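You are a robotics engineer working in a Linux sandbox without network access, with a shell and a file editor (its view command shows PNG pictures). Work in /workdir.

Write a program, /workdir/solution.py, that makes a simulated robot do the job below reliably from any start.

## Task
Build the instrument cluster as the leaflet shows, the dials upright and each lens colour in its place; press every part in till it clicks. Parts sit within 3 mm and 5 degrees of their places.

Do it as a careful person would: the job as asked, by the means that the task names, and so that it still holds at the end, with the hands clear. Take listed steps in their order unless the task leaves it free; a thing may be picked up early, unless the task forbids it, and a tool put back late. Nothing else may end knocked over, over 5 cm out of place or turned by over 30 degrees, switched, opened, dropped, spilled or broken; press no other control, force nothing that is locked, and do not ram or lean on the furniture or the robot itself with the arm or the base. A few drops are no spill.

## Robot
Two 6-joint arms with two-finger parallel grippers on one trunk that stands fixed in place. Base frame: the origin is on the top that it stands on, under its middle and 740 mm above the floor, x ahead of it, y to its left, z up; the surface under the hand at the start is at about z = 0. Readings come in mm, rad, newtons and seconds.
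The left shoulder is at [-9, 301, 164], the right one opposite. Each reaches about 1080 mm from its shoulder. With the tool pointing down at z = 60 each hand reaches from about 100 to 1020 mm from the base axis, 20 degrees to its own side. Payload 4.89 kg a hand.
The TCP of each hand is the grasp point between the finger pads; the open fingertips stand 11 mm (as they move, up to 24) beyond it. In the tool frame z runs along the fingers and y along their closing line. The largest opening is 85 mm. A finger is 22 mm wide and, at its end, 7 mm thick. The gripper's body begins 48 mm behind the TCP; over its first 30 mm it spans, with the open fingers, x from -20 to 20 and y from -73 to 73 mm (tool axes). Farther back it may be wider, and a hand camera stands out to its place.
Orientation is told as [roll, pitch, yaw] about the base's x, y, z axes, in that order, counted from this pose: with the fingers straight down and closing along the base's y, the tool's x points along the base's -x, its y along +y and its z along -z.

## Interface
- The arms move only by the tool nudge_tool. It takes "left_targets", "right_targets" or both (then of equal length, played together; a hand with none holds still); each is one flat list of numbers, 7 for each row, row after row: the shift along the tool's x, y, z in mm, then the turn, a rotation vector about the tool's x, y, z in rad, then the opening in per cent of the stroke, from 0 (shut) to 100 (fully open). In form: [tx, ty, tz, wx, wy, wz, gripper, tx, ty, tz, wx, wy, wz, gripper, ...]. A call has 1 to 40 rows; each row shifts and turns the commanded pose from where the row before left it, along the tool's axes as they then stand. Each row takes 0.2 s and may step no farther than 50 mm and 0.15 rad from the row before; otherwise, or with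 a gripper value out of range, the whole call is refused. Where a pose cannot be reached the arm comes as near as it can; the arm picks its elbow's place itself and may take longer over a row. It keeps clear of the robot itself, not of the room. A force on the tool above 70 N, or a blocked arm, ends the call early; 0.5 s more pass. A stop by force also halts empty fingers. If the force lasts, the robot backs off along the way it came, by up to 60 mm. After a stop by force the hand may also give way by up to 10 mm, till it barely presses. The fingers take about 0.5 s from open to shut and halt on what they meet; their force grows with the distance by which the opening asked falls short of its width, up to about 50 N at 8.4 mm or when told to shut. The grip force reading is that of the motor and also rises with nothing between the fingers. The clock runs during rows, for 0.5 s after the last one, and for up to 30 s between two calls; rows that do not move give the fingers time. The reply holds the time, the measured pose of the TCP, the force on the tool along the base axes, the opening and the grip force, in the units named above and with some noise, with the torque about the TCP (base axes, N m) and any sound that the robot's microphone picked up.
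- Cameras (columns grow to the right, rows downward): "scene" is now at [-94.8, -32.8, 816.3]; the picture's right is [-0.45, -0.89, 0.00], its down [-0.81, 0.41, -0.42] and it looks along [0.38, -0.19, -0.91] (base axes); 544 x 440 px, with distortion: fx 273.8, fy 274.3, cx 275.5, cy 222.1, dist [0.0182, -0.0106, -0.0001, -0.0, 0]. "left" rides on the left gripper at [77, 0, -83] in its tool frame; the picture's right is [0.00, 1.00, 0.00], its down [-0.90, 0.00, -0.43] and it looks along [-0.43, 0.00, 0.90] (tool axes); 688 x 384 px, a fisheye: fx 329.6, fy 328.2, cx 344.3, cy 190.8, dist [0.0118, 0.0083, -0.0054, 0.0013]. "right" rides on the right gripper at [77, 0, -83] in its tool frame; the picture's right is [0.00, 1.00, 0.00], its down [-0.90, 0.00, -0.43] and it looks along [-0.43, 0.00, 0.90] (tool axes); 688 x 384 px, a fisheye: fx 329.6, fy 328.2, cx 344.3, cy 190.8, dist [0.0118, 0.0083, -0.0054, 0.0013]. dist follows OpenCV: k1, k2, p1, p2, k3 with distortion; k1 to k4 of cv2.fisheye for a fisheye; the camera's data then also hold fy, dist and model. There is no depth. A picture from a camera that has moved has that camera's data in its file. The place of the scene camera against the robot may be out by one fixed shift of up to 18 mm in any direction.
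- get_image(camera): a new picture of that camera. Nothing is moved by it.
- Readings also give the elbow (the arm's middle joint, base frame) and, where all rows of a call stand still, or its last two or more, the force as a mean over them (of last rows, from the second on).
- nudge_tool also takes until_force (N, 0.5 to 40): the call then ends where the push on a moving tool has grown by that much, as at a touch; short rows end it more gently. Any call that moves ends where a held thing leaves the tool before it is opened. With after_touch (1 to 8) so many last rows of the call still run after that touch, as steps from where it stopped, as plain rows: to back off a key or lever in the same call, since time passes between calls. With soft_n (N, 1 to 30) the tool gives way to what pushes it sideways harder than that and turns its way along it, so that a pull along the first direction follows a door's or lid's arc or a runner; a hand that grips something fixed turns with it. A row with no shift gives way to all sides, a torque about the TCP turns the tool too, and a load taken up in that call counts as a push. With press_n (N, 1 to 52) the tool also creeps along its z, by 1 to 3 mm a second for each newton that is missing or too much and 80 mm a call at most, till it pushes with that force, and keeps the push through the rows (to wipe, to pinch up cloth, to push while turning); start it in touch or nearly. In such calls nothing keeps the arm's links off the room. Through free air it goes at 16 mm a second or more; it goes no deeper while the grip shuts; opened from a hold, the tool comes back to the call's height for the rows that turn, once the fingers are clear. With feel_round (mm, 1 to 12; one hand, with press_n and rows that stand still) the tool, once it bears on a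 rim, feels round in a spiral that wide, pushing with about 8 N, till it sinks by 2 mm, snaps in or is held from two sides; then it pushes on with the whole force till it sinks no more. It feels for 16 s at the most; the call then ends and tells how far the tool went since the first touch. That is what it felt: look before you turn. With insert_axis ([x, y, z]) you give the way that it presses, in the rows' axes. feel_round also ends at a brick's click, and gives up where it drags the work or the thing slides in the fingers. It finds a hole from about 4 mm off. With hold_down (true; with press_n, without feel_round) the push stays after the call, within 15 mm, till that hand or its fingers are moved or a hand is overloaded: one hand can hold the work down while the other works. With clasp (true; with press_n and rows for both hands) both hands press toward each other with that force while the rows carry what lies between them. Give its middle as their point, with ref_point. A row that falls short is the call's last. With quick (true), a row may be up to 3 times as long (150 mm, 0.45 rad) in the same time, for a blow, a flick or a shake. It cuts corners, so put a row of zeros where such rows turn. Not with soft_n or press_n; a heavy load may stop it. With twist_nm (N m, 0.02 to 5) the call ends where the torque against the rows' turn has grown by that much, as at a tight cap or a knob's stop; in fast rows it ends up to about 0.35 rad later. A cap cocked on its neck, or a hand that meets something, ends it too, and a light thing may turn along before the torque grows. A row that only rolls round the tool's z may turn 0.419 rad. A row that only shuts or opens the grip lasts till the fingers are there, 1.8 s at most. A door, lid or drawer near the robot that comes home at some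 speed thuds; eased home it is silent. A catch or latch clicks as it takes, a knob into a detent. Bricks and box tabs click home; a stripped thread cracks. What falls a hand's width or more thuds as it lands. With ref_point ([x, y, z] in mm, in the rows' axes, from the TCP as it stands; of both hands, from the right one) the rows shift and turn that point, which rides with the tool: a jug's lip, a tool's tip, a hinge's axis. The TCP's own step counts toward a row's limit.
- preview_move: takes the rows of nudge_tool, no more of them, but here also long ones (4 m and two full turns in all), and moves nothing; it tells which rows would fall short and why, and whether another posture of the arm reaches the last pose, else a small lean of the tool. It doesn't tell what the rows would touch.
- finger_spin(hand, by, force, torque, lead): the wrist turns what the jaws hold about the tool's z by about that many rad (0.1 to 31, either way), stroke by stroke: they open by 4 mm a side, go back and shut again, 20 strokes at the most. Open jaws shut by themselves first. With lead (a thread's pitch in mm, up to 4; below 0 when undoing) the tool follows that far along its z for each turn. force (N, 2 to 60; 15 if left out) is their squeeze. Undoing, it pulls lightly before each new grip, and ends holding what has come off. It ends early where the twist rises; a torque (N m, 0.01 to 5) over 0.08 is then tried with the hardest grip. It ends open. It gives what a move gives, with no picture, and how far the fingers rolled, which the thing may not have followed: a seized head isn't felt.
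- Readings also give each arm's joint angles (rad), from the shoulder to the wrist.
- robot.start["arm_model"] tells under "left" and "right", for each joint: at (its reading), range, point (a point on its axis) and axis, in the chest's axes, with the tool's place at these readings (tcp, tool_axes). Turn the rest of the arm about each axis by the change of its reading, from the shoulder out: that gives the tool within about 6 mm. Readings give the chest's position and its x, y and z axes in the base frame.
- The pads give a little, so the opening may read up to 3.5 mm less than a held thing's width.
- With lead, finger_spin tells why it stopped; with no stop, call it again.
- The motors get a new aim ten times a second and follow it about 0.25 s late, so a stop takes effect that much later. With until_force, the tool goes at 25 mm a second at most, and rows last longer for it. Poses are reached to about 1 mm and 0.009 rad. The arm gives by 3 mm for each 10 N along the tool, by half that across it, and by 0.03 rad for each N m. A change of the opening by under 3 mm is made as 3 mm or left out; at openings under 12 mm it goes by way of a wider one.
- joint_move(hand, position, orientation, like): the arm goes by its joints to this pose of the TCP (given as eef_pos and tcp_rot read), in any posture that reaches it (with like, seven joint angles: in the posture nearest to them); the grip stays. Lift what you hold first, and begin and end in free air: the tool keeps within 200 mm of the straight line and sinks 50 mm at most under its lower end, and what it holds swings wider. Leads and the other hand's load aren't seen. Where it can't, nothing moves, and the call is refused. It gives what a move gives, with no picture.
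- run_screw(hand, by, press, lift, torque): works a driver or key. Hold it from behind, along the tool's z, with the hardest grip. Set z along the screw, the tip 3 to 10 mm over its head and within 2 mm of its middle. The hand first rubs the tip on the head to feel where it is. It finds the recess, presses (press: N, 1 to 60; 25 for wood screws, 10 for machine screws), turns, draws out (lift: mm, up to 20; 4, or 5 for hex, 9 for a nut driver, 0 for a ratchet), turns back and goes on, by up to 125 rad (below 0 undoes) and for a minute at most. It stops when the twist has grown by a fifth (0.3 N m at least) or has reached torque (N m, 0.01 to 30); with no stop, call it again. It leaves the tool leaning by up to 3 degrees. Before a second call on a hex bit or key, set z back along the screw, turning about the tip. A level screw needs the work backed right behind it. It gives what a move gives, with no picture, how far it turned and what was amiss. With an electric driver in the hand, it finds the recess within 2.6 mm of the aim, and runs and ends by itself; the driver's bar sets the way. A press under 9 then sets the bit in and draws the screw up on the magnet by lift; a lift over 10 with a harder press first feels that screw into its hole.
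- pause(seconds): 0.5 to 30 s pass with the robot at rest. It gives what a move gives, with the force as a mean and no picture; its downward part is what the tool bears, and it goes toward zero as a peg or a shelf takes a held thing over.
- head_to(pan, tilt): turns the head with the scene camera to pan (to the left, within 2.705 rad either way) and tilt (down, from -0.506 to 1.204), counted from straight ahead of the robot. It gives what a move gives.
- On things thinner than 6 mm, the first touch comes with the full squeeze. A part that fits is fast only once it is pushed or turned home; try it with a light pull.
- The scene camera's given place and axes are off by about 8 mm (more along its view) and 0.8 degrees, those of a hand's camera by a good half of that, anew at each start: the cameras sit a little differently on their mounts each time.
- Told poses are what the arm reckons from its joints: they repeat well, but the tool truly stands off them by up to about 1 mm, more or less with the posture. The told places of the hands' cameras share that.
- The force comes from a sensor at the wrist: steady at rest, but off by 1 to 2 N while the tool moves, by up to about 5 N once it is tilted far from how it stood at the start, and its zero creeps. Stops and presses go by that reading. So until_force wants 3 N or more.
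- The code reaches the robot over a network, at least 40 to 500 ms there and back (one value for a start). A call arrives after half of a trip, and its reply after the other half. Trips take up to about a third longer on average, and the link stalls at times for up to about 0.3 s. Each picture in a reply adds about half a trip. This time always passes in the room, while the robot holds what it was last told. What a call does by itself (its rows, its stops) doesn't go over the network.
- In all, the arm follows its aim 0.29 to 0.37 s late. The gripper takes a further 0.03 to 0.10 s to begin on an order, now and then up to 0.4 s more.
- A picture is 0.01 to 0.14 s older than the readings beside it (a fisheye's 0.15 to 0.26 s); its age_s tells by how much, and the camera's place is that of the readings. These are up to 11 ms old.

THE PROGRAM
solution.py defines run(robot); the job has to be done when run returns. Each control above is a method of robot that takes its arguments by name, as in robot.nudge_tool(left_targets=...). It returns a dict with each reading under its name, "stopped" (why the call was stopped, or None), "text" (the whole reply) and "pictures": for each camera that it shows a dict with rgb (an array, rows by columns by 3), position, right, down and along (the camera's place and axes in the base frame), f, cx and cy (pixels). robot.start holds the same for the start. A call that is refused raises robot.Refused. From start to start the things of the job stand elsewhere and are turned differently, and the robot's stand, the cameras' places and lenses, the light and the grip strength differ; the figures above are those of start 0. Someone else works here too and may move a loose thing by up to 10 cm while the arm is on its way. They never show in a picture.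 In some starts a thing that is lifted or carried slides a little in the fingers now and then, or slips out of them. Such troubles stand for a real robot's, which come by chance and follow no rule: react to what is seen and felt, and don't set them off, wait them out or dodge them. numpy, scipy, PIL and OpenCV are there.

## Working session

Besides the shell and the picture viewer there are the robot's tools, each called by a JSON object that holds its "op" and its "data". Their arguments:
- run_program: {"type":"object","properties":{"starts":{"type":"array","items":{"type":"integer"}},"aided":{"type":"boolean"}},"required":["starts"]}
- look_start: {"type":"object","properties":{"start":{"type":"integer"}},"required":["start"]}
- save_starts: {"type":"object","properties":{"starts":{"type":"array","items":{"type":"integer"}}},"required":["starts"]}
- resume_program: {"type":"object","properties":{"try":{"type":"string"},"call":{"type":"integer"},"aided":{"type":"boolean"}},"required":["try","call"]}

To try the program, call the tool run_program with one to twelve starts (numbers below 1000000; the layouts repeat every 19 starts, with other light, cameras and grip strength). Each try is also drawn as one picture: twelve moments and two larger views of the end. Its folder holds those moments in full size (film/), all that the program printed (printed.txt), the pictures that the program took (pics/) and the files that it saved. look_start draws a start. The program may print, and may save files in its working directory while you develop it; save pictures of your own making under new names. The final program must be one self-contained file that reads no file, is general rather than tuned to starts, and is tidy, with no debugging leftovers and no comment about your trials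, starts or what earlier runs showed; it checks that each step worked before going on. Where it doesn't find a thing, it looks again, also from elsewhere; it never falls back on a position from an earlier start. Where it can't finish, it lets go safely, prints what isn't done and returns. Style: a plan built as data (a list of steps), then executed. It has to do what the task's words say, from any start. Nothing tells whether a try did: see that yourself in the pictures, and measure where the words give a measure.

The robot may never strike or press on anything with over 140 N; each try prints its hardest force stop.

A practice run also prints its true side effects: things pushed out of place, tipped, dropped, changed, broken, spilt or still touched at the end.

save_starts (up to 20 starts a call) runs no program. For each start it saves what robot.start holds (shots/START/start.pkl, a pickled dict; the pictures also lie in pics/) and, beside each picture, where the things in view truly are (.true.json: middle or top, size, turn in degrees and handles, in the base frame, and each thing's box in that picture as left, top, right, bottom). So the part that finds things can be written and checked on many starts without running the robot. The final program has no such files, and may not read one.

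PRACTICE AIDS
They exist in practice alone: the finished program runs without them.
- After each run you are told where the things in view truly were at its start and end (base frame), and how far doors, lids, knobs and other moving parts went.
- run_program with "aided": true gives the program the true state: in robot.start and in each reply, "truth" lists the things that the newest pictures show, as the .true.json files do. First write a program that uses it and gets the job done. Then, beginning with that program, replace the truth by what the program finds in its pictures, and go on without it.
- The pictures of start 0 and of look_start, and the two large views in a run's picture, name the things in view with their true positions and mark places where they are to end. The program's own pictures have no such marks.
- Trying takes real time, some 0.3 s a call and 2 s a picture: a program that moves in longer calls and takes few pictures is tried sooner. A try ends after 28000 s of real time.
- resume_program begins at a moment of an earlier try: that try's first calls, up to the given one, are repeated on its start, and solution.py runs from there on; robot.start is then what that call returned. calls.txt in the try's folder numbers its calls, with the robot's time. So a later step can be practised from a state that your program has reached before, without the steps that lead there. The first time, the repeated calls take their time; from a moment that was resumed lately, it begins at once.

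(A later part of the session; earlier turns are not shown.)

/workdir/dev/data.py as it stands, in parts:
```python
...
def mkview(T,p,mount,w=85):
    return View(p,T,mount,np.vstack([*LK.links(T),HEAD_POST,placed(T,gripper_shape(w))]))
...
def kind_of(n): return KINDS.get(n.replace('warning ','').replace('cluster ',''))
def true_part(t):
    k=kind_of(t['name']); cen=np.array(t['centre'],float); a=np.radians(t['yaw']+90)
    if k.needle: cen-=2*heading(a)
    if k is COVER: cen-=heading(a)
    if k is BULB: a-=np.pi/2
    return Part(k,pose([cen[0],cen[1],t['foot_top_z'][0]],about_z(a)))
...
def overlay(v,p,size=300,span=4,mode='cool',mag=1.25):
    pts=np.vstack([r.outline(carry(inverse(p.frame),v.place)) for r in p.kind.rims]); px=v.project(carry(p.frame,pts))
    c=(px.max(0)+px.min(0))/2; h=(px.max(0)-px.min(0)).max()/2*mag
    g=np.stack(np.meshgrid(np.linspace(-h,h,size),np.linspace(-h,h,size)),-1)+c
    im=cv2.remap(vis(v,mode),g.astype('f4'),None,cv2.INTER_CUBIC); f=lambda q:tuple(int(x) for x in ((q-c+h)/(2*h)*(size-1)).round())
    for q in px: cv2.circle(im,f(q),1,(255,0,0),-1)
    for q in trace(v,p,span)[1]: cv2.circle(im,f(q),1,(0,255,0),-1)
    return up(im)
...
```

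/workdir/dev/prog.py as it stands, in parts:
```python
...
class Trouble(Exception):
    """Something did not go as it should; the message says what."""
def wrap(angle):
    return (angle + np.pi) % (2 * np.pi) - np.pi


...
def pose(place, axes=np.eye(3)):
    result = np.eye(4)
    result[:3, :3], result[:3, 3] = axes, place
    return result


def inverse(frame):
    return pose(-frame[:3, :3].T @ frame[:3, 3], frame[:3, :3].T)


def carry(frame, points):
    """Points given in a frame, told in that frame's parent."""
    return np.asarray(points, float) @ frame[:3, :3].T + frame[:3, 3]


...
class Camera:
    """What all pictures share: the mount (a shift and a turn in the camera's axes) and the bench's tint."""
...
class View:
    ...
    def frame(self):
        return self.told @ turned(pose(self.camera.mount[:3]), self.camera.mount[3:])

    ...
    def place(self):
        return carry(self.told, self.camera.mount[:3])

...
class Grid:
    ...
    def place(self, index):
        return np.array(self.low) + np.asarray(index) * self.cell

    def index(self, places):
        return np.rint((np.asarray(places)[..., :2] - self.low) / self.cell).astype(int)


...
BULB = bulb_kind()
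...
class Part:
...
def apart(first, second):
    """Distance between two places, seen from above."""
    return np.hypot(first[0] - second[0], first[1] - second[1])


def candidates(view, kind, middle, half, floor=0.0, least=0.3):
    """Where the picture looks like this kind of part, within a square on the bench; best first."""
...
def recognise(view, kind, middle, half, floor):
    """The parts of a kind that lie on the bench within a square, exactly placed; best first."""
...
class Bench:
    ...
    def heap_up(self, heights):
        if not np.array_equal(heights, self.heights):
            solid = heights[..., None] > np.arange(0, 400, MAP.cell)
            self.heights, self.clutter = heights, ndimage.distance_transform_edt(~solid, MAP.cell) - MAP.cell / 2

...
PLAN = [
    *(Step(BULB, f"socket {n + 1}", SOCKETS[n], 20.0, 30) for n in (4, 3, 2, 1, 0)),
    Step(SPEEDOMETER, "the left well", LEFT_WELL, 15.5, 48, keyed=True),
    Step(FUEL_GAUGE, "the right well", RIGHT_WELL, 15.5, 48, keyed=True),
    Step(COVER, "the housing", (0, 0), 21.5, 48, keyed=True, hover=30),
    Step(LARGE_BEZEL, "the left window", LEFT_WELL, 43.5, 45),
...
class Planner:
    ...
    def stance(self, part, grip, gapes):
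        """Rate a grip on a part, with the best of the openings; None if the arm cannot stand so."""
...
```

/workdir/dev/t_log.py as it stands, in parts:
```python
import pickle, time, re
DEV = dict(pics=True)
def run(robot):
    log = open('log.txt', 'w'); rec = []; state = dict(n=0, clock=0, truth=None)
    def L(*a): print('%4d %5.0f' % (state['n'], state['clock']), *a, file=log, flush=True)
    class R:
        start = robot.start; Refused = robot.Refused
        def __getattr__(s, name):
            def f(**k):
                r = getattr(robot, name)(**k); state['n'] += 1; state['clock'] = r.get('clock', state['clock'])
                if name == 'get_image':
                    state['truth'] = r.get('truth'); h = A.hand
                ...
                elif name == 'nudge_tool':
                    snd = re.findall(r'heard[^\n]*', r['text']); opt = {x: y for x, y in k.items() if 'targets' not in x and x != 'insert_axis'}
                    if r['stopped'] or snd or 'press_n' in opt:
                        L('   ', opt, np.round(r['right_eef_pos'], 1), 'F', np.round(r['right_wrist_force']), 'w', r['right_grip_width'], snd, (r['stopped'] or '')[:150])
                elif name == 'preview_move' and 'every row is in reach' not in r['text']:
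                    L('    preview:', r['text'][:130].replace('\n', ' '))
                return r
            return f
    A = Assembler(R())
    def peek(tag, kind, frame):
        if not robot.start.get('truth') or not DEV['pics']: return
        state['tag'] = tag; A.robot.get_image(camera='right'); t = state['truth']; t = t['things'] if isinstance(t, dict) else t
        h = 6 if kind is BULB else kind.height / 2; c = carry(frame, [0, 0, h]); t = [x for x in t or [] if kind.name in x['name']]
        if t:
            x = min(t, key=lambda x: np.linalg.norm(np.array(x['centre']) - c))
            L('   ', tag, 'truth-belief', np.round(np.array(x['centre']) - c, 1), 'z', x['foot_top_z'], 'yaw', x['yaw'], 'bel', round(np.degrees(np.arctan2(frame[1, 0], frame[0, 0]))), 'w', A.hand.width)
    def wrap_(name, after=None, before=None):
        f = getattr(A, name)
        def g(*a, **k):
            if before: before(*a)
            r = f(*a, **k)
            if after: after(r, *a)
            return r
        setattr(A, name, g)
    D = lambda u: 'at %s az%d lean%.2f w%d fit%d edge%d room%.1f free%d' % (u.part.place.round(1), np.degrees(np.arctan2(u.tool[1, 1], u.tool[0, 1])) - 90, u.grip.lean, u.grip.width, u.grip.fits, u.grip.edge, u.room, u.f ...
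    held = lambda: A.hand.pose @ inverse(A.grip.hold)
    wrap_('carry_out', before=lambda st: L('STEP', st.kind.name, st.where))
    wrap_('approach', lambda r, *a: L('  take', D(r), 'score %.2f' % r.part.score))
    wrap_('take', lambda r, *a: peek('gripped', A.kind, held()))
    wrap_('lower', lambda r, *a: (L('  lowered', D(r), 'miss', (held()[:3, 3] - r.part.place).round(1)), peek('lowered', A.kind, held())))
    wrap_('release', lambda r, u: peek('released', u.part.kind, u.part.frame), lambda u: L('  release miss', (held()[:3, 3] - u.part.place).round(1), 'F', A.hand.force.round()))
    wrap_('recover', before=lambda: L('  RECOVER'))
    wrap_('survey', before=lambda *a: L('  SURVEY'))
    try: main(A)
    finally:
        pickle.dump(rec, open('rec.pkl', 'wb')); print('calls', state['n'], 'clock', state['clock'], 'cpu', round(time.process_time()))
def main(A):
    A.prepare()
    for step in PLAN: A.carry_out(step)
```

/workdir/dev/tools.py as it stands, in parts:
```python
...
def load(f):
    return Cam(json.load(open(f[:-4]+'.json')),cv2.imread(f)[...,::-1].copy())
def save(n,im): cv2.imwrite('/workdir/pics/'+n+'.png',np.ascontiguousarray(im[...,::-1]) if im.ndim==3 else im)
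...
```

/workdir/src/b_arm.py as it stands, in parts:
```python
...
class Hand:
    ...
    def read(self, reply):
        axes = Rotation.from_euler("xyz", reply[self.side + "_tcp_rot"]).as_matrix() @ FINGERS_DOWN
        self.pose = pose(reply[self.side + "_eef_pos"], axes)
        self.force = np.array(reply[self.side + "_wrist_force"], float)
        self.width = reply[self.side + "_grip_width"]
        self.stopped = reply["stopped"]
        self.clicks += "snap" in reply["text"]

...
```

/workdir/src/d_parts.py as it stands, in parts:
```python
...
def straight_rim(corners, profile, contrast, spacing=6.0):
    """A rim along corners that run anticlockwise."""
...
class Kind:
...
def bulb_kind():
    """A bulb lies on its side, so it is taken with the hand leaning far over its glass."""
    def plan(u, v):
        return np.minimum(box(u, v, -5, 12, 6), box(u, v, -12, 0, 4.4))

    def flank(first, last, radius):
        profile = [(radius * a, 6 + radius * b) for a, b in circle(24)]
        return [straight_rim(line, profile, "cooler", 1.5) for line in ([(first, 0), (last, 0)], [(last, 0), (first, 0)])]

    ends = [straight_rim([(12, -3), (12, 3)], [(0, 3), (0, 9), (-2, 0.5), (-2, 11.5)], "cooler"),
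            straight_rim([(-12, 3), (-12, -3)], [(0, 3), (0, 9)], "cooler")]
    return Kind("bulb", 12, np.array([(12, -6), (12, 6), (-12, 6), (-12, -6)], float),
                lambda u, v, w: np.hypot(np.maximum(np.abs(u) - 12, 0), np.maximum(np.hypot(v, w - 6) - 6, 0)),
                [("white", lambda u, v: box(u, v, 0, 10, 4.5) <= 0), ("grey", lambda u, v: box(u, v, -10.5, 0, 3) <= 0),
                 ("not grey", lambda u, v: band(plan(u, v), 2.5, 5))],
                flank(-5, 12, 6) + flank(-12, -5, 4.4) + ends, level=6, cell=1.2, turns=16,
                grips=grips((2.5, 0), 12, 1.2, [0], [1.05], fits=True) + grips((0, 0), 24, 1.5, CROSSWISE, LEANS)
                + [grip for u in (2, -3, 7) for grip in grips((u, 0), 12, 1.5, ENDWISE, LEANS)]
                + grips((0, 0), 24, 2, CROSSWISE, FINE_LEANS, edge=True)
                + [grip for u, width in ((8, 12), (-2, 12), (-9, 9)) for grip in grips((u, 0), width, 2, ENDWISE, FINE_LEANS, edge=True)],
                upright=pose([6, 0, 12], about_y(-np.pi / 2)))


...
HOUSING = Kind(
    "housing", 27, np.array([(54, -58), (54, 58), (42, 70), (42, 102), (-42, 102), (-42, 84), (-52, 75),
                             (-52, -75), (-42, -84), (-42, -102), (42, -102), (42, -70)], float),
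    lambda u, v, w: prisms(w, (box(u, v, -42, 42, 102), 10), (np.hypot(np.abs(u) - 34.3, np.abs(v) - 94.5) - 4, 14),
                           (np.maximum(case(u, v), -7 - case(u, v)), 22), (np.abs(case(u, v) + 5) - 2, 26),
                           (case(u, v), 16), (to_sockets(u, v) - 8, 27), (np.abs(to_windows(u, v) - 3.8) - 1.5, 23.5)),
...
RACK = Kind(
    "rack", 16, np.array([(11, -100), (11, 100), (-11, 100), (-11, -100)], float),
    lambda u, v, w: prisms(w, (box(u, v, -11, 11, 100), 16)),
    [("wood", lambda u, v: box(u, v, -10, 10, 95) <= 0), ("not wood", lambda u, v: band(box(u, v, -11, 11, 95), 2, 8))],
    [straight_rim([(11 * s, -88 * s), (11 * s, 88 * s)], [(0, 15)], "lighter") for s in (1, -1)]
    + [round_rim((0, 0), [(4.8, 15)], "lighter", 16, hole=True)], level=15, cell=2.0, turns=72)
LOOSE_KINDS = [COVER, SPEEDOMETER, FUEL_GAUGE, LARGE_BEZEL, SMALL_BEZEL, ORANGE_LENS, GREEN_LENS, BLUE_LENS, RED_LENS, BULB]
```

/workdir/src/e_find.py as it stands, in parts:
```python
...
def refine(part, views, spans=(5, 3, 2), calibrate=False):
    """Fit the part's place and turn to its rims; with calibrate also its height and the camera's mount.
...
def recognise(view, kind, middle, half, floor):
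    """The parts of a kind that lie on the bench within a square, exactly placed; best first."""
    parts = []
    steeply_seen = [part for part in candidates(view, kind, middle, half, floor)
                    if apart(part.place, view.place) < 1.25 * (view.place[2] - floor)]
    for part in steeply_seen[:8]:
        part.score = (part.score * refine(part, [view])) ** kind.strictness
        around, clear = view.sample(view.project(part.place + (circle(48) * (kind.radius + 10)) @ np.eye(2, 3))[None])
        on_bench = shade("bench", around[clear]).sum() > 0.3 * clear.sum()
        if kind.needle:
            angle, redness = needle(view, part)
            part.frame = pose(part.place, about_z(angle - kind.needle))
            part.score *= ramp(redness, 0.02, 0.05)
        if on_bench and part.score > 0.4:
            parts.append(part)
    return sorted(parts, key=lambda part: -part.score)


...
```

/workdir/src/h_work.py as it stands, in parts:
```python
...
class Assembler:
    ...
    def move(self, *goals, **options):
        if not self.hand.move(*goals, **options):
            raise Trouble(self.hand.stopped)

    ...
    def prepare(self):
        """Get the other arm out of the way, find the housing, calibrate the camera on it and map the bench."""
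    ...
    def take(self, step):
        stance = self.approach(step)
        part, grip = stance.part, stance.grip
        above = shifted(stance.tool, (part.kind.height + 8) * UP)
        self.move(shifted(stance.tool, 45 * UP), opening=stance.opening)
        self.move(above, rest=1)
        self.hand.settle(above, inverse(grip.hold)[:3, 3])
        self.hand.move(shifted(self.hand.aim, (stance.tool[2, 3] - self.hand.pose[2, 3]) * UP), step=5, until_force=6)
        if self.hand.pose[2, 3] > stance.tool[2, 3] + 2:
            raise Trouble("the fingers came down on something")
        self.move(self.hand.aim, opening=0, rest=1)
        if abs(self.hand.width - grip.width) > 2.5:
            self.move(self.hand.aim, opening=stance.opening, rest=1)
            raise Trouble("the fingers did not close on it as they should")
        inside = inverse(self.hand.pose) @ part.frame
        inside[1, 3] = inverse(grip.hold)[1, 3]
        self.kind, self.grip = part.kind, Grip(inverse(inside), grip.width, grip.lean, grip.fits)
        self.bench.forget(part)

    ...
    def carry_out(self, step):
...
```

```bash
cd /workdir && cut -c1-230 runs/020_start60/log.txt | head -120
```

```text
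   1     3   SURVEY
  74   105 STEP bulb socket 5
  78   134   take at [ 177.3 -126.2    0.5] az5 lean1.05 w12 fit1 edge0 room4.0 free30 score 0.65
  84   144     gripped truth-belief [ 4.7  0.  -0.5] z [0.0, 12.0] yaw 93.0 bel 6 w 12.1
  87   154   lowered at [ 303.6 -324.1   32.5] az-119 lean1.05 w12 fit1 edge0 room4.4 free30 miss [ 0.3  0.3 -2.5]
  88   154     lowered truth-belief [ 0.  -0.5  4. ] z [22.0, 46.0] yaw 60.0 bel -120 w 12.1
  89   162     {'press_n': 30, 'feel_round': 4} [ 316.  -302.7   47.7] F [ 2. -4. -2.] w 12.1 ['heard: snap'] stopped in row 10 (right hand): it sank and bears again, or is held from two sides; the commanded pose is now the measur
  90   163   release miss [ 0.1  0.  -4.3] F [-2. -1. -1.]
  93   166     released truth-belief [ 0.4 -0.1 -0.5] z [20.0, 44.0] yaw 59.0 bel -120 w 22.8
  93   166 STEP bulb socket 4
  97   175   take at [ 431.  -140.1    0.5] az-6 lean0.00 w12 fit0 edge0 room5.0 free30 score 0.92
 105   188     gripped truth-belief [-0.   0.3 -0.5] z [0.0, 12.0] yaw 39.0 bel -7 w 12.1
 108   196     {'until_force': 5} [ 460.  -146.9   25.9] F [ 0. -0.  1.] w 12.1 [] stopped in row 4 (right hand): the force on the tool changed by as much as was asked; the commanded pose now lies on the row's line, as far along a
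 108   196   lowered at [ 460.  -140.     0.5] az-89 lean0.00 w12 fit0 edge0 room5.0 free30 miss [ 0.1 -0.3 -0.1]
 109   196     lowered truth-belief [-0.1  0.3 -0.4] z [0.0, 12.0] yaw 173.0 bel -90 w 12.1
 109   196   release miss [ 0.1 -0.3 -0.1] F [ 0. -0.  1.]
 112   200     released truth-belief [ 0.   0.  -0.5] z [0.0, 12.0] yaw -90.0 bel -90 w 23.1
 116   206   take at [ 460.1 -135.6    0.5] az-92 lean1.05 w12 fit1 edge0 room5.0 free30 score 0.69
 121   215     gripped truth-belief [ 0.1 -4.4 -0.5] z [0.0, 12.0] yaw 1.0 bel -92 w 12.1
 130   232   lowered at [ 303.6 -292.1   32.5] az-119 lean1.05 w12 fit1 edge0 room3.8 free30 miss [ 0.7  0.4 -2.1]
 131   232     lowered truth-belief [-0.2 -0.5  3.6] z [22.0, 46.0] yaw 60.0 bel -26 w 12.1
 132   240     {'press_n': 30, 'feel_round': 4} [ 315.5 -271.    47.8] F [ 2. -2. -0.] w 12.1 ['heard: snap'] stopped in row 10 (right hand): it sank and bears again, or is held from two sides; the commanded pose is now the measur
 133   242   release miss [-0.1  0.1 -3.9] F [ 2. -3. -1.]
 136   245     released truth-belief [ 0.4 -0.1 -0.5] z [20.0, 44.0] yaw 59.0 bel -120 w 22.8
 136   245 STEP bulb socket 3
 140   254   take at [ 313.4 -120.5    0.5] az28 lean0.00 w12 fit0 edge0 room5.0 free30 score 0.87
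 145   262     gripped truth-belief [-0.3 -0.6 -0.5] z [0.0, 12.0] yaw -61.0 bel 28 w 12.1
 148   268     {'until_force': 5} [246.  -76.7  26.5] F [0. 0. 1.] w 12.1 [] stopped in row 4 (right hand): the force on the tool changed by as much as was asked; the commanded pose now lies on the row's line, as far along as t
 148   268   lowered at [240.  -80.    0.5] az30 lean0.00 w12 fit0 edge0 room5.0 free30 miss [0.2 0.1 0.1]
 149   268     lowered truth-belief [-0.2 -0.1 -0.6] z [0.0, 12.0] yaw -61.0 bel 30 w 12.1
 149   268   release miss [0.2 0.1 0.1] F [0. 0. 1.]
 152   272     released truth-belief [ 0.   0.  -0.5] z [0.0, 12.0] yaw 30.0 bel 30 w 23.1
 156   278   take at [235.2 -81.6   0.5] az23 lean1.05 w12 fit1 edge0 room5.0 free30 score 0.60
 167   295     gripped truth-belief [ 3.   1.1 -0.5] z [0.0, 12.0] yaw -74.0 bel 23 w 12.4
 172   308   lowered at [ 303.5 -260.1   32.5] az-119 lean1.05 w12 fit1 edge0 room4.7 free30 miss [-0.2  0.4 -1.6]
 173   308     lowered truth-belief [ 0.7 -0.5  3.1] z [22.0, 47.0] yaw 60.0 bel 146 w 12.1
 174   316     {'press_n': 30, 'feel_round': 4} [ 316.4 -239.5   47.7] F [ 1. -2. -0.] w 12.1 ['heard: snap'] stopped in row 10 (right hand): it sank and bears again, or is held from two sides; the commanded pose is now the measur
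 175   317   release miss [ 0.1  0.1 -3.7] F [ 1. -2. -1.]
 178   320     released truth-belief [ 0.5 -0.1 -0.5] z [20.0, 44.0] yaw 60.0 bel -120 w 22.8
 178   320 STEP bulb socket 2
 182   330   take at [ 271.2 -220.4    0.5] az34 lean0.00 w12 fit0 edge1 room4.9 free30 score 0.83
 187   338     gripped truth-belief [-0.1  0.3 -0.5] z [0.0, 12.0] yaw 125.0 bel -146 w 12.1
 191   349     {'until_force': 5} [232.3 -66.6  26. ] F [0. 0. 0.] w 12.1 [] stopped in row 4 (right hand): the force on the tool changed by as much as was asked; the commanded pose now lies on the row's line, as far along as t
 191   349   lowered at [240.  -80.    0.5] az-59 lean0.00 w12 fit0 edge0 room5.0 free30 miss [ 0.3  0.1 -0.3]
 192   349     lowered truth-belief [ 0.7  1.  -0.2] z [0.0, 12.0] yaw 50.0 bel 120 w 12.1
 192   349   release miss [ 0.3  0.1 -0.3] F [0. 0. 0.]
 195   353     released truth-belief [ 1.   1.  -0.5] z [0.0, 12.0] yaw 121.0 bel 120 w 22.8
 200   366   take at [239.8 -79.1   0.5] az-237 lean1.05 w12 fit1 edge0 room5.0 free30 score 0.75
 206   376     gripped truth-belief [ 0.2  0.1 -0.5] z [0.0, 12.0] yaw -160.0 bel 122 w 12.1
 216   401     {'until_force': 5} [ 314.8 -208.    58.6] F [ 1. -1. -2.] w 12.1 [] stopped in row 6 (right hand): the force on the tool changed by as much as was asked; the commanded pose now lies on the row's line, as far along a
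 216   401   lowered at [ 303.5 -228.1   32.5] az-119 lean1.05 w12 fit1 edge0 room3.6 free30 miss [0.1 0.  5.2]
 217   401     lowered truth-belief [ 0.4 -0.2  0.3] z [25.0, 50.0] yaw 60.0 bel 167 w 12.1
 218   410     {'press_n': 30, 'feel_round': 4} [ 316.2 -206.3   51.1] F [ 1. -3.  0.] w 12.1 ['heard: snap'] stopped in row 10 (right hand): it sank and bears again, or is held from two sides; the commanded pose is now the measur
 219   411   release miss [ 0.  -0.1  0.5] F [ 1. -3. -1.]
 222   415     released truth-belief [ 0.5 -0.1 -0.5] z [20.0, 44.0] yaw 59.0 bel -120 w 22.8
 222   415 STEP bulb socket 1
 226   425   take at [ 272.9 -265.6    0.5] az8 lean0.00 w12 fit0 edge0 room5.0 free27 score 0.78
 231   433     gripped truth-belief [-0.9 -0.5 -0.5] z [0.0, 12.0] yaw 96.0 bel -172 w 12.1
 236   445     {'until_force': 5} [ 183.2 -106.    26.2] F [0. 1. 1.] w 12.1 [] stopped in row 4 (right hand): the force on the tool changed by as much as was asked; the commanded pose now lies on the row's line, as far along as t
 236   445   lowered at [ 180.  -100.     0.5] az-240 lean0.00 w12 fit0 edge0 room5.0 free30 miss [-0.2  0.   0.1]
 237   445     lowered truth-belief [ 1.3 -1.  -0.6] z [0.0, 12.0] yaw -154.0 bel -60 w 12.1
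 237   445   release miss [-0.2  0.   0.1] F [0. 1. 1.]
 240   449     released truth-belief [ 1.  -1.  -0.5] z [0.0, 12.0] yaw -60.0 bel -60 w 22.8
 244   460   take at [ 180.6 -100.9    0.5] az-62 lean1.05 w12 fit1 edge0 room5.0 free4 score 0.80
 253   474     gripped truth-belief [-0.6 -0.1 -0.5] z [0.0, 12.0] yaw -137.0 bel -63 w 12.1
 257   485     {'until_force': 5} [ 310.8 -206.7   54.3] F [0. 1. 2.] w 12.1 [] stopped in row 6 (right hand): the force on the tool changed by as much as was asked; the commanded pose now lies on the row's line, as far along as t
 257   485   lowered at [ 304.8 -185.1   32.5] az-255 lean1.05 w12 fit1 edge0 room2.0 free30 miss [ 0.  -0.3  1.1]
 258   485     lowered truth-belief [ 0.5  0.1 -0.6] z [21.0, 46.0] yaw -75.0 bel 20 w 12.1
 259   492     {'press_n': 30, 'feel_round': 4} [ 311.8 -207.6   51.7] F [-0.  1.  2.] w 12.1 ['heard: snap'] stopped in row 10 (right hand): it sank and bears again, or is held from two sides; the commanded pose is now the measur
 260   494   release miss [0.3 0.3 0.3] F [-1.  1.  2.]
 263   497     released truth-belief [ 0.6 -0.1 -0.5] z [20.0, 44.0] yaw -73.0 bel 105 w 18.9
 263   497 STEP speedometer the left well
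 267   505   take at [228.   45.6   0.5] az57 lean0.00 w55 fit1 edge0 room5.0 free30 score 0.97
 273   516     gripped truth-belief [ 2.   1.4 -0.5] z [0.0, 26.0] yaw -71.0 bel 20 w 55.6
 278   525     {'until_force': 5} [ 353.8 -219.5   51.9] F [0. 0. 1.] w 55.6 [] stopped in row 6 (right hand): the force on the tool changed by as much as was asked; the commanded pose now lies on the row's line, as far along as t
 278   525   lowered at [ 353.5 -219.8   16. ] az37 lean0.00 w55 fit1 edge0 room5.0 free30 miss [0.1 0.  2.1]
 279   525     lowered truth-belief [ 2.4 -0.2 -0.1] z [17.0, 44.0] yaw -91.0 bel 0 w 55.6
 280   534     {'press_n': 48, 'feel_round': 4} [ 353.8 -219.6   50.8] F [1. 1. 1.] w 55.6 ['heard: snap'] stopped in row 10 (right hand): it sank and bears again, or is held from two sides; the commanded pose is now the measured 
 281   535   release miss [ 0.1 -0.2  1. ] F [1. 0. 0.]
 284   538     released truth-belief [ 2.5 -0.2 -0. ] z [16.0, 42.0] yaw -89.0 bel 0 w 66.5
 284   538 STEP fuel gauge the right well
 288   544   take at [410.4 -64.8   0.5] az25 lean0.00 w45 fit1 edge0 room5.0 free30 score 0.97
 296   557     gripped truth-belief [ 2.5  1.  -0.5] z [0.0, 26.0] yaw -79.0 bel 13 w 46.1
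 305   572     {'until_force': 5} [ 353.7 -297.5   54.4] F [1. 1. 1.] w 46.1 [] stopped in row 6 (right hand): the force on the tool changed by as much as was asked; the commanded pose now lies on the row's line, as far along as t
 305   572   lowered at [ 353.6 -296.8   16. ] az12 lean0.00 w45 fit1 edge0 room5.0 free30 miss [ 0.2 -0.3  2.2]
 306   572     lowered truth-belief [ 2.2  0.2 -0.2] z [17.0, 44.0] yaw -91.0 bel 0 w 46.1
 307   582     {'press_n': 48, 'feel_round': 4} [ 353.1 -296.7   53.3] F [1. 1. 1.] w 46.1 ['heard: snap'] stopped in row 10 (right hand): it sank and bears again, or is held from two sides; the commanded pose is now the measured 
 308   583   release miss [0.4 0.4 1.1] F [1. 1. 0.]
 311   586     released truth-belief [ 2.4 -0.2 -0. ] z [16.0, 42.0] yaw -91.0 bel 0 w 56.4
 311   586 STEP cover the housing
 315   594   take at [ 225.3 -468.7    0.5] az-63 lean0.15 w25 fit0 edge0 room5.0 free30 score 0.79
 326   614   RECOVER
 331   620   take at [ 226.8 -469.3    0.5] az-62 lean0.15 w25 fit0 edge0 room5.0 free30 score 0.78
 336   630   RECOVER
 341   636   take at [ 228.9 -470.7    0.5] az-61 lean0.15 w25 fit0 edge0 room5.0 free30 score 0.76
 346   648   RECOVER
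 351   654   take at [ 231.4 -473.2    0.5] az-59 lean0.15 w25 fit0 edge0 room5.0 free30 score 0.74
 356   665   RECOVER
 361   671   take at [ 234.  -475.3    0.5] az-56 lean0.15 w25 fit0 edge0 room5.0 free30 score 0.78
 366   682   RECOVER
 371   688   take at [ 236.1 -477.1    0.5] az-55 lean0.15 w25 fit0 edge0 room5.0 free30 score 0.79
 376   698   RECOVER
 381   704   take at [ 238.8 -479.2    0.5] az-52 lean0.15 w25 fit0 edge0 room5.0 free30 score 0.80
 386   715   RECOVER
 391   721   take at [ 241.2 -481.     0.5] az-50 lean0.00 w25 fit0 edge0 room5.0 free30 score 0.68
 396   732   RECOVER
```

```bash
cd /workdir && sed -n 316,328p runs/020_start60/calls.txt | cut -c1-260; cat >> dev/data.py <<'E'
def rec(run):
    d=sorted(glob.glob('/workdir/runs/'+run+'*'))[-1]; return pickle.load(open(d+'/rec.pkl','rb'))
def rviews(R):
    m=Camera(); V=[mkview(r['tool'],r['pic'],m,round(r['width'])) for r in R]; m.mount=R[-1]['mount']; return V
def things(r):
    t=r['truth']; return (t['things'] if isinstance(t,dict) else t) or []
def sheet(ims,n):
    ims=list(ims); ims+=[ims[0]*0]*(-len(ims)%n); cv2.imwrite('/workdir/pics/a.png',np.vstack([np.hstack(ims[i:i+n]) for i in range(0,len(ims),n)])[...,::-1])
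E
cd dev; python3 -c "
from data import *
R=rec('020'); V=rviews(R); ims=[]
for r,v in zip(R,V):
    if r['tag']=='look' and r['n'] in (78,116,156,200,244):
        t=min([x for x in things(r) if 'bulb' in x['name']],key=lambda x:apart(x['centre'],r['tool'][:3,3])); p=recognise(v,BULB,np.array(t['centre']),15,0.5)[0]; c=candidates(v,BULB,np.array(t['centre']),15,0.5)[0]
        print(r['n'],t['centre'],c.place.round(1),round(c.score,2),p.place.round(1),round(p.score,2),carry(inverse(p.frame),v.place).round())
        q=Part(BULB,pose([*t['centre'][:2],0.5],p.frame[:3,:3])); ims+=[overlay(v,p,mode='rgb'),overlay(v,q,span=5)]
sheet(ims,6)
"
```

```text
316 596.9 s nudge_tool
317 598.4 s nudge_tool
318 599.8 s nudge_tool
319 601.3 s nudge_tool
320 602.8 s nudge_tool
321 604.2 s nudge_tool
322 605.6 s nudge_tool
323 607.2 s nudge_tool
324 610.2 s nudge_tool
325 611.8 s nudge_tool
326 613.6 s nudge_tool
327 615.5 s nudge_tool
328 615.9 s preview_move
78 [182.0, -126.0, 6.0] [ 178.8 -126.8    0.5] 0.97 [ 177.3 -126.2    0.5] 0.65 [ 75.  -0. 195.]
116 [460.0, -140.0, 6.0] [ 459.2 -137.2    0.5] 1.0 [ 460.1 -135.6    0.5] 0.69 [ 75.   0. 196.]
156 [240.0, -80.0, 6.0] [238.  -80.8   0.5] 0.99 [235.2 -81.6   0.5] 0.6 [ 77.   6. 196.]
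200 [241.0, -79.0, 6.0] [240.2 -81.    0.5] 0.96 [239.8 -79.1   0.5] 0.75 [ 67.  -1. 195.]
244 [181.0, -101.0, 6.0] [179.  -99.4   0.5] 0.99 [ 180.6 -100.9    0.5] 0.79 [ 71.   2. 195.]
```

View /workdir/pics/a.png

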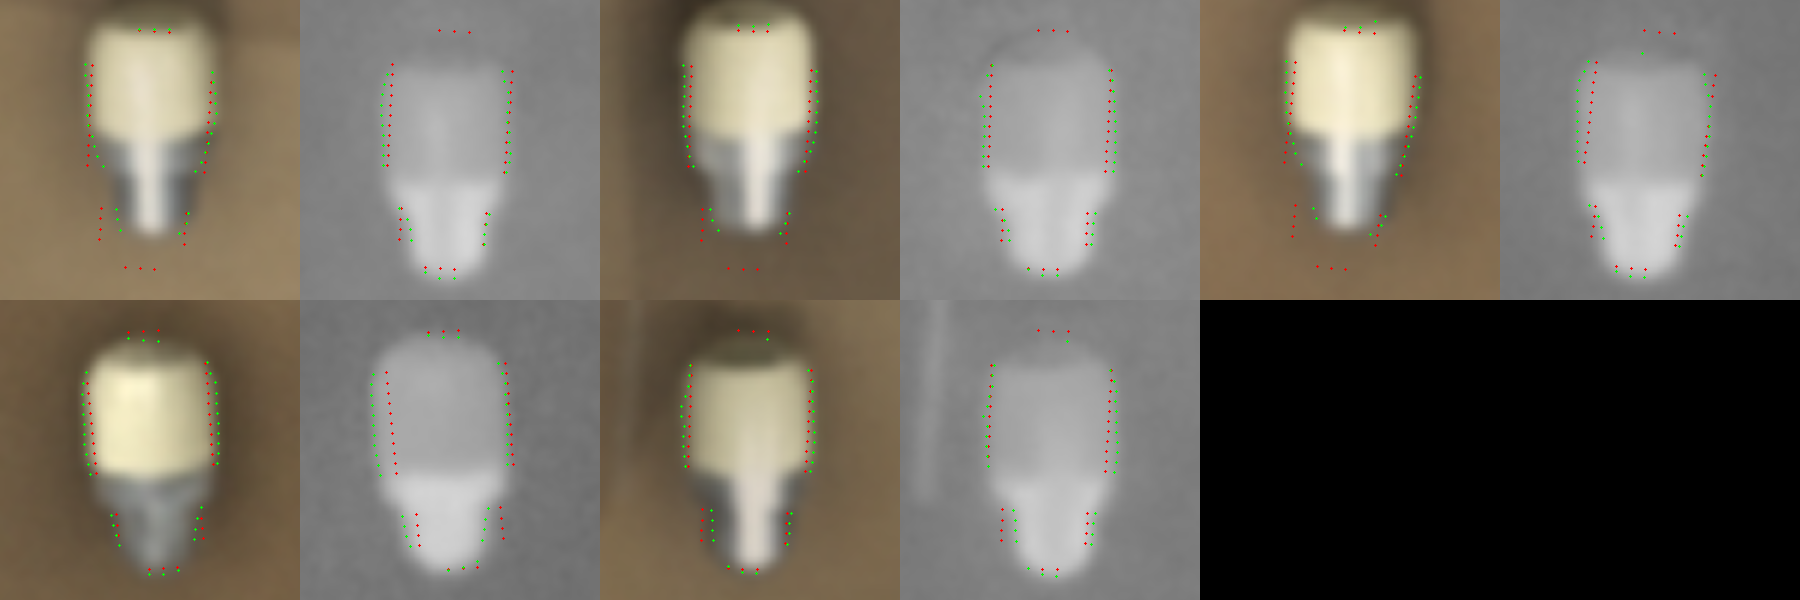

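```bash
cd /workdir && python3 - <<'E'
p='src/d_parts.py'; s=open(p).read()
s=s.replace('''    ends = [straight_rim([(12, -3), (12, 3)], [(0, 3), (0, 9), (-2, 0.5), (-2, 11.5)], "cooler"),
            straight_rim([(-12, 3), (-12, -3)], [(0, 3), (0, 9)], "cooler")]
''','''    collar = straight_rim([(-1, -3), (-1, 3)], [(0, 11.8)], "cooler", 1.0)
    pin_end = straight_rim([(-12, 2.5), (-12, -2.5)], [(0, 3), (0, 9)], "cooler", 1.0)
''').replace("flank(-5, 12, 6) + flank(-12, -5, 4.4) + ends,","flank(-3, 12, 6) + flank(-12, -5, 3.9) + [collar, pin_end],")
open(p,'w').write(s)
p='src/e_find.py'; s=open(p).read()
s=s.replace('''        part.score = (part.score * refine(part, [view])) ** kind.strictness
''','''        first_span = max(5, round(1700 / np.linalg.norm(part.place - view.place)))
        part.score = (part.score * refine(part, [view], (first_span, 4, 3, 2))) ** kind.strictness
''')
open(p,'w').write(s)
p='src/h_work.py'; s=open(p).read()
s=s.replace('''        if abs(self.hand.width - grip.width) > 2.5:
            self.move(self.hand.aim, opening=stance.opening, rest=1)
            raise Trouble("the fingers did not close on it as they should")
''','''        width = self.hand.width
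        if abs(width - grip.width) > 2.5:
            self.move(self.hand.aim, opening=stance.opening, rest=1)
            raise Trouble(f"the fingers closed to {width:.0f} mm instead of {grip.width:.0f}")
''')
open(p,'w').write(s)
p='dev/t_log.py'; s=open(p).read()
s=s.replace("""    wrap_('carry_out', before=lambda st: L('STEP', st.kind.name, st.where))
""","""    def save(st):
        L('STEP', st.kind.name, st.where); b = A.bench; ser = lambda ps: [(p.kind.name, p.frame, p.score) for p in ps]
        states[state['n']] = dict(step=PLAN.index(st), cam=(A.camera.mount, A.camera.tints), floor=b.floor, fixed=ser(b.fixed), loose=ser(b.loose), hints=ser(b.hints), heights=b.heights.astype('f2'), aim=A.hand.aim, opening=A.hand.opening, shoulder=A.linkage.shoulder)
    wrap_('carry_out', before=save)
""").replace("rec = [];","rec = []; states = {};").replace("pickle.dump(rec, open('rec.pkl', 'wb'));","pickle.dump(rec, open('rec.pkl', 'wb')); pickle.dump(states, open('states.pkl', 'wb'));")
s=s.replace("    A = Assembler(R())\n","""    if RESUME:
        R.start = dict(RESUME['start'], **robot.start); state['n'] = RESUME['n']
    A = Assembler(R())
""").replace("if not robot.start.get('truth') or not DEV['pics']: return","if not state['truth'] or not DEV['pics']: return")
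s=s.replace("DEV = dict(pics=True)","DEV = dict(pics=True); RESUME = None")
s=s[:s.index("def main(A):")]+'''def restore(A):
    S = RESUME; K = {k.name: k for k in LOOSE_KINDS + [HOUSING, RACK]}; b = A.bench; de = lambda ps: [Part(K[n], f, s) for n, f, s in ps]
    A.camera.mount, A.camera.tints = S['cam']; b.floor = S['floor']; b.fixed, b.loose, b.hints = de(S['fixed']), de(S['loose']), de(S['hints'])
    b.heap_up(S['heights'].astype(float)); A.hand.aim, A.hand.opening, A.linkage.shoulder = S['aim'], S['opening'], S['shoulder']
    return S['step']
def main(A):
    first = restore(A) if RESUME else A.prepare() or 0
    for step in PLAN[first:DEV.get('last')]: A.carry_out(step)
'''
open(p,'w').write(s)
E
cat > dev/resume.sh <<'E'
#!/bin/bash
# resume.sh RUN CALL [LASTSTEP] [extra file]
cd /workdir; python3 - "$@" <<'P'
import sys,glob,pickle,base64,zlib
d=sorted(glob.glob('runs/'+sys.argv[1]+'*'))[-1]; S=pickle.load(open(d+'/states.pkl','rb'))[int(sys.argv[2])]; S['n']=int(sys.argv[2])
st=pickle.load(open('shots/0/start.pkl','rb')); S['start']={k:st[k] for k in ('arm_model','chest position','chest axes')}
open('/tmp/res.py','w').write("import base64,zlib\nRESUME=pickle.loads(zlib.decompress(base64.b64decode(%r)))\n"%base64.b64encode(zlib.compress(pickle.dumps(S)))+("DEV['last']=%s\n"%sys.argv[3] if len(sys.argv)>3 else ''))
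P
dev/build.sh dev/t_log.py /tmp/res.py $4
E
chmod +x dev/resume.sh
dev/build.sh dev/t_log.py; cd dev; cat > e1.py <<'E'
from data import *
for run in sys.argv[1:]:
  R=rec(run); V=rviews(R)
  for r,v in zip(R[17:],V[17:]):
    if r['tag']=='look':
        for t in things(r):
            k=kind_of(t['name'])
            if k and t['foot_top_z'][0]<1 and apart(t['centre'],r['tool'][:3,3])<60:
                q=true_part(t); P=recognise(v,k,q.place,15,0.5); print(r['n'],k.name,[((p.place-q.place)[:2].round(1).tolist(),round(float(p.score),2),round(float(wrap(p.yaw-q.yaw)),2)) for p in P])
E
python3 e1.py 020
python3 -c "
from data import *
R=rec('020'); sheet([np.ascontiguousarray(r['pic']['rgb'][::-1,::-1]) for r in R if r['n'] in (315,331,218,217,279,273,306)],2)"
```

```text
1278 solution.py
78 bulb [([-0.7, 0.0], 0.92, 0.0)]
97 bulb [([-0.3, -0.0], 1.0, -0.01)]
116 bulb [([-0.2, 0.2], 0.87, 0.01)]
116 orange lens [([-1.3, 0.8], 0.51, 2.71)]
140 bulb [([-1.0, -0.3], 0.85, 0.0)]
156 bulb [([-0.7, -0.1], 0.93, -0.01)]
156 large bezel []
182 bulb [([-0.7, 0.1], 0.88, 0.0)]
182 bulb [([-0.7, 0.1], 0.8, 0.01)]
200 bulb [([-1.1, -0.5], 0.96, -0.01)]
226 bulb [([-0.6, 0.2], 0.72, 0.03)]
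244 bulb [([-0.7, 0.0], 0.86, 0.01)]
267 speedometer [([-0.1, -0.8], 0.97, 0.02)]
288 fuel gauge [([-0.7, -0.5], 0.97, 0.03)]
```

View /workdir/pics/a.png

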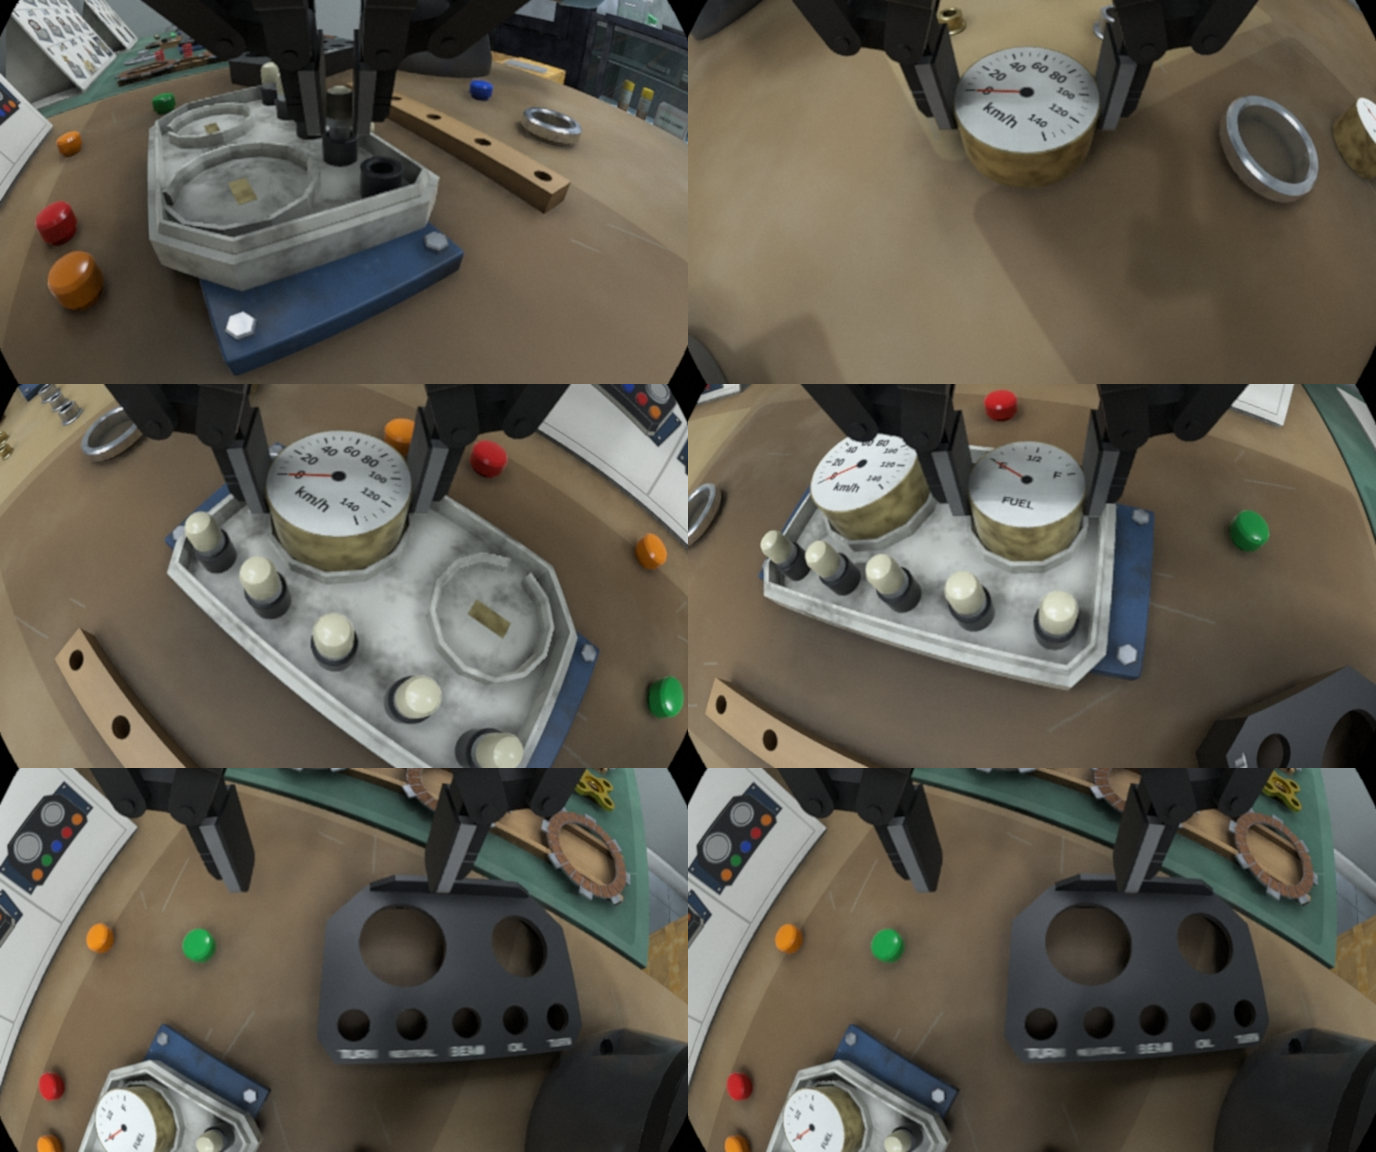

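{"op": "run_program", "data": {"starts": [61,62], "aided": true}}

```text
start 61: the program crashed; ended at 625 s after 554 calls; force stops 0; side effects: none; picture: runs/021_start61/film.png
truly, at the start (base frame, mm): warning bulb middle [473.0, -341.0, 6.0], turned -93.0 degrees; warning bulb middle [439.0, -194.0, 6.0], turned 142.0 degrees; warning bulb middle [105.0, -231.0, 6.0], turned -17.0 degrees; warning bulb middle [155.0, -270.0, 6.0], turned -141.0 degrees; warning bulb middle [187.0, -107.0, 6.0], turned 96.0 degrees; speedometer middle [226.0, 12.0, 13.0], turned -152.0 degrees; fuel gauge middle [316.0, 4.0, 13.0], turned 137.0 degrees; cluster cover middle [296.0, -454.0, 20.0], turned -98.0 degrees; large bezel middle [440.0, -70.0, 7.0], turned 114.0 degrees; small bezel middle [98.0, -169.0, 7.0], turned -138.0 degrees; orange lens middle [319.0, -70.0, 8.0], turned -90.0 degrees; green lens middle [167.0, -513.0, 8.0], turned -13.0 degrees; blue lens middle [256.0, -332.0, 8.0], turned 113.0 degrees; red lens middle [455.0, -271.0, 8.0], turned -29.0 degrees; orange lens middle [447.0, -436.0, 8.0], turned -110.0 degrees; friction plate middle [408.0, -635.0, 12.0], turned -90.0 degrees
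truly, at the end (base frame, mm): warning bulb middle [307.0, -255.0, 32.0], turned 60.0 degrees; warning bulb middle [307.0, -319.0, 32.0], turned 58.0 degrees; warning bulb middle [307.0, -223.0, 32.0], turned 58.0 degrees; warning bulb middle [97.0, -323.0, 6.0], turned -168.0 degrees; warning bulb middle [307.0, -287.0, 32.0], turned 60.0 degrees; speedometer middle [226.0, 12.0, 13.0], turned -152.0 degrees; fuel gauge middle [316.0, 4.0, 13.0], turned 137.0 degrees; cluster cover middle [296.0, -454.0, 20.0], turned -98.0 degrees; large bezel middle [440.0, -70.0, 7.0], turned 114.0 degrees; small bezel middle [98.0, -169.0, 7.0], turned -138.0 degrees; orange lens middle [319.0, -70.0, 8.0], turned -90.0 degrees; green lens middle [167.0, -513.0, 8.0], turned -13.0 degrees; blue lens middle [256.0, -332.0, 8.0], turned 113.0 degrees; red lens middle [455.0, -271.0, 8.0], turned -29.0 degrees; orange lens middle [447.0, -436.0, 8.0], turned -110.0 degrees; leaflet middle [607.0, 335.0, 133.0], turned -90.0 degrees
bulb: the fingers closed to 0 mm instead of 12
bulb: it did not click
bulb: the fingers closed to 0 mm instead of 12
bulb: the hand cannot get at it
bulb: the hand cannot get at it
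bulb: the hand cannot get at it
bulb: the hand cannot get at it
bulb: the hand cannot get at it
bulb: the hand cannot get at it
bulb: the hand cannot get at it
calls 554 clock 624.9 cpu 37
Traceback (most recent call last):
  File "solution.py", line 1268, in run
    try: main(A)
         ~~~~^^^
  File "solution.py", line 1278, in main
    for step in PLAN[first:DEV.get('last')]: A.carry_out(step)
                                             ~~~~~~~~~~~^^^^^^
  File "solution.py", line 1252, in g
    r = f(*a, **k)
  File "solution.py", line 1206, in carry_out
    raise Trouble("it would not go in")
<run_path>.Trouble: it would not go in

start 62: the program crashed; ended at 391 s after 457 calls; force stops 0; side effects: none; picture: runs/021_start62/film.png
truly, at the start (base frame, mm): warning bulb middle [414.0, -70.0, 6.0], turned 108.0 degrees; warning bulb middle [200.0, -293.0, 6.0], turned 103.0 degrees; warning bulb middle [244.0, -69.0, 6.0], turned -20.0 degrees; warning bulb middle [427.0, -136.0, 6.0], turned 33.0 degrees; warning bulb middle [195.0, -477.0, 6.0], turned -141.0 degrees; speedometer middle [221.0, -164.0, 13.0], turned -164.0 degrees; fuel gauge middle [257.0, -268.0, 13.0], turned 158.0 degrees; cluster cover middle [282.0, -522.0, 20.0], turned -92.0 degrees; large bezel middle [345.0, -162.0, 7.0], turned 82.0 degrees; small bezel middle [426.0, -242.0, 7.0], turned 54.0 degrees; orange lens middle [284.0, -170.0, 8.0], turned -77.0 degrees; green lens middle [379.0, -434.0, 8.0], turned -113.0 degrees; blue lens middle [155.0, -308.0, 8.0], turned 48.0 degrees; red lens middle [496.0, -506.0, 8.0], turned 18.0 degrees; orange lens middle [434.0, -432.0, 8.0], turned -36.0 degrees; clutch spring middle [337.0, -791.0, 12.0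], turned -90.0 degrees
truly, at the end (base frame, mm): warning bulb middle [307.0, -369.0, 32.0], turned 60.0 degrees; warning bulb middle [200.0, -293.0, 6.0], turned 103.0 degrees; warning bulb middle [307.0, -337.0, 32.0], turned 59.0 degrees; warning bulb middle [307.0, -305.0, 32.0], turned 58.0 degrees; warning bulb middle [172.0, -418.0, 6.0], turned -44.0 degrees; speedometer middle [221.0, -164.0, 13.0], turned -164.0 degrees; fuel gauge middle [257.0, -268.0, 13.0], turned 158.0 degrees; cluster cover middle [282.0, -522.0, 20.0], turned -92.0 degrees; large bezel middle [345.0, -162.0, 7.0], turned 82.0 degrees; small bezel middle [426.0, -242.0, 7.0], turned 54.0 degrees; orange lens middle [284.0, -170.0, 8.0], turned -77.0 degrees; green lens middle [379.0, -434.0, 8.0], turned -113.0 degrees; blue lens middle [155.0, -308.0, 8.0], turned 48.0 degrees; red lens middle [496.0, -506.0, 8.0], turned 18.0 degrees; orange lens middle [434.0, -432.0, 8.0], turned -36.0 degrees; crash bar tube middle [353.0, 435.0, 17.0], turned -90.0 degrees
bulb: the fingers closed to 0 mm instead of 24
bulb: the hand cannot get at it
bulb: the hand cannot get at it
bulb: the hand cannot get at it
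bulb: the hand cannot get at it
bulb: the hand cannot get at it
bulb: the hand cannot get at it
bulb: the hand cannot get at it
calls 457 clock 391.3 cpu 35
Traceback (most recent call last):
  File "solution.py", line 1268, in run
    try: main(A)
         ~~~~^^^
  File "solution.py", line 1278, in main
    for step in PLAN[first:DEV.get('last')]: A.carry_out(step)
                                             ~~~~~~~~~~~^^^^^^
  File "solution.py", line 1252, in g
    r = f(*a, **k)
  File "solution.py", line 1206, in carry_out
    raise Trouble("it would not go in")
<run_path>.Trouble: it would not go in
```

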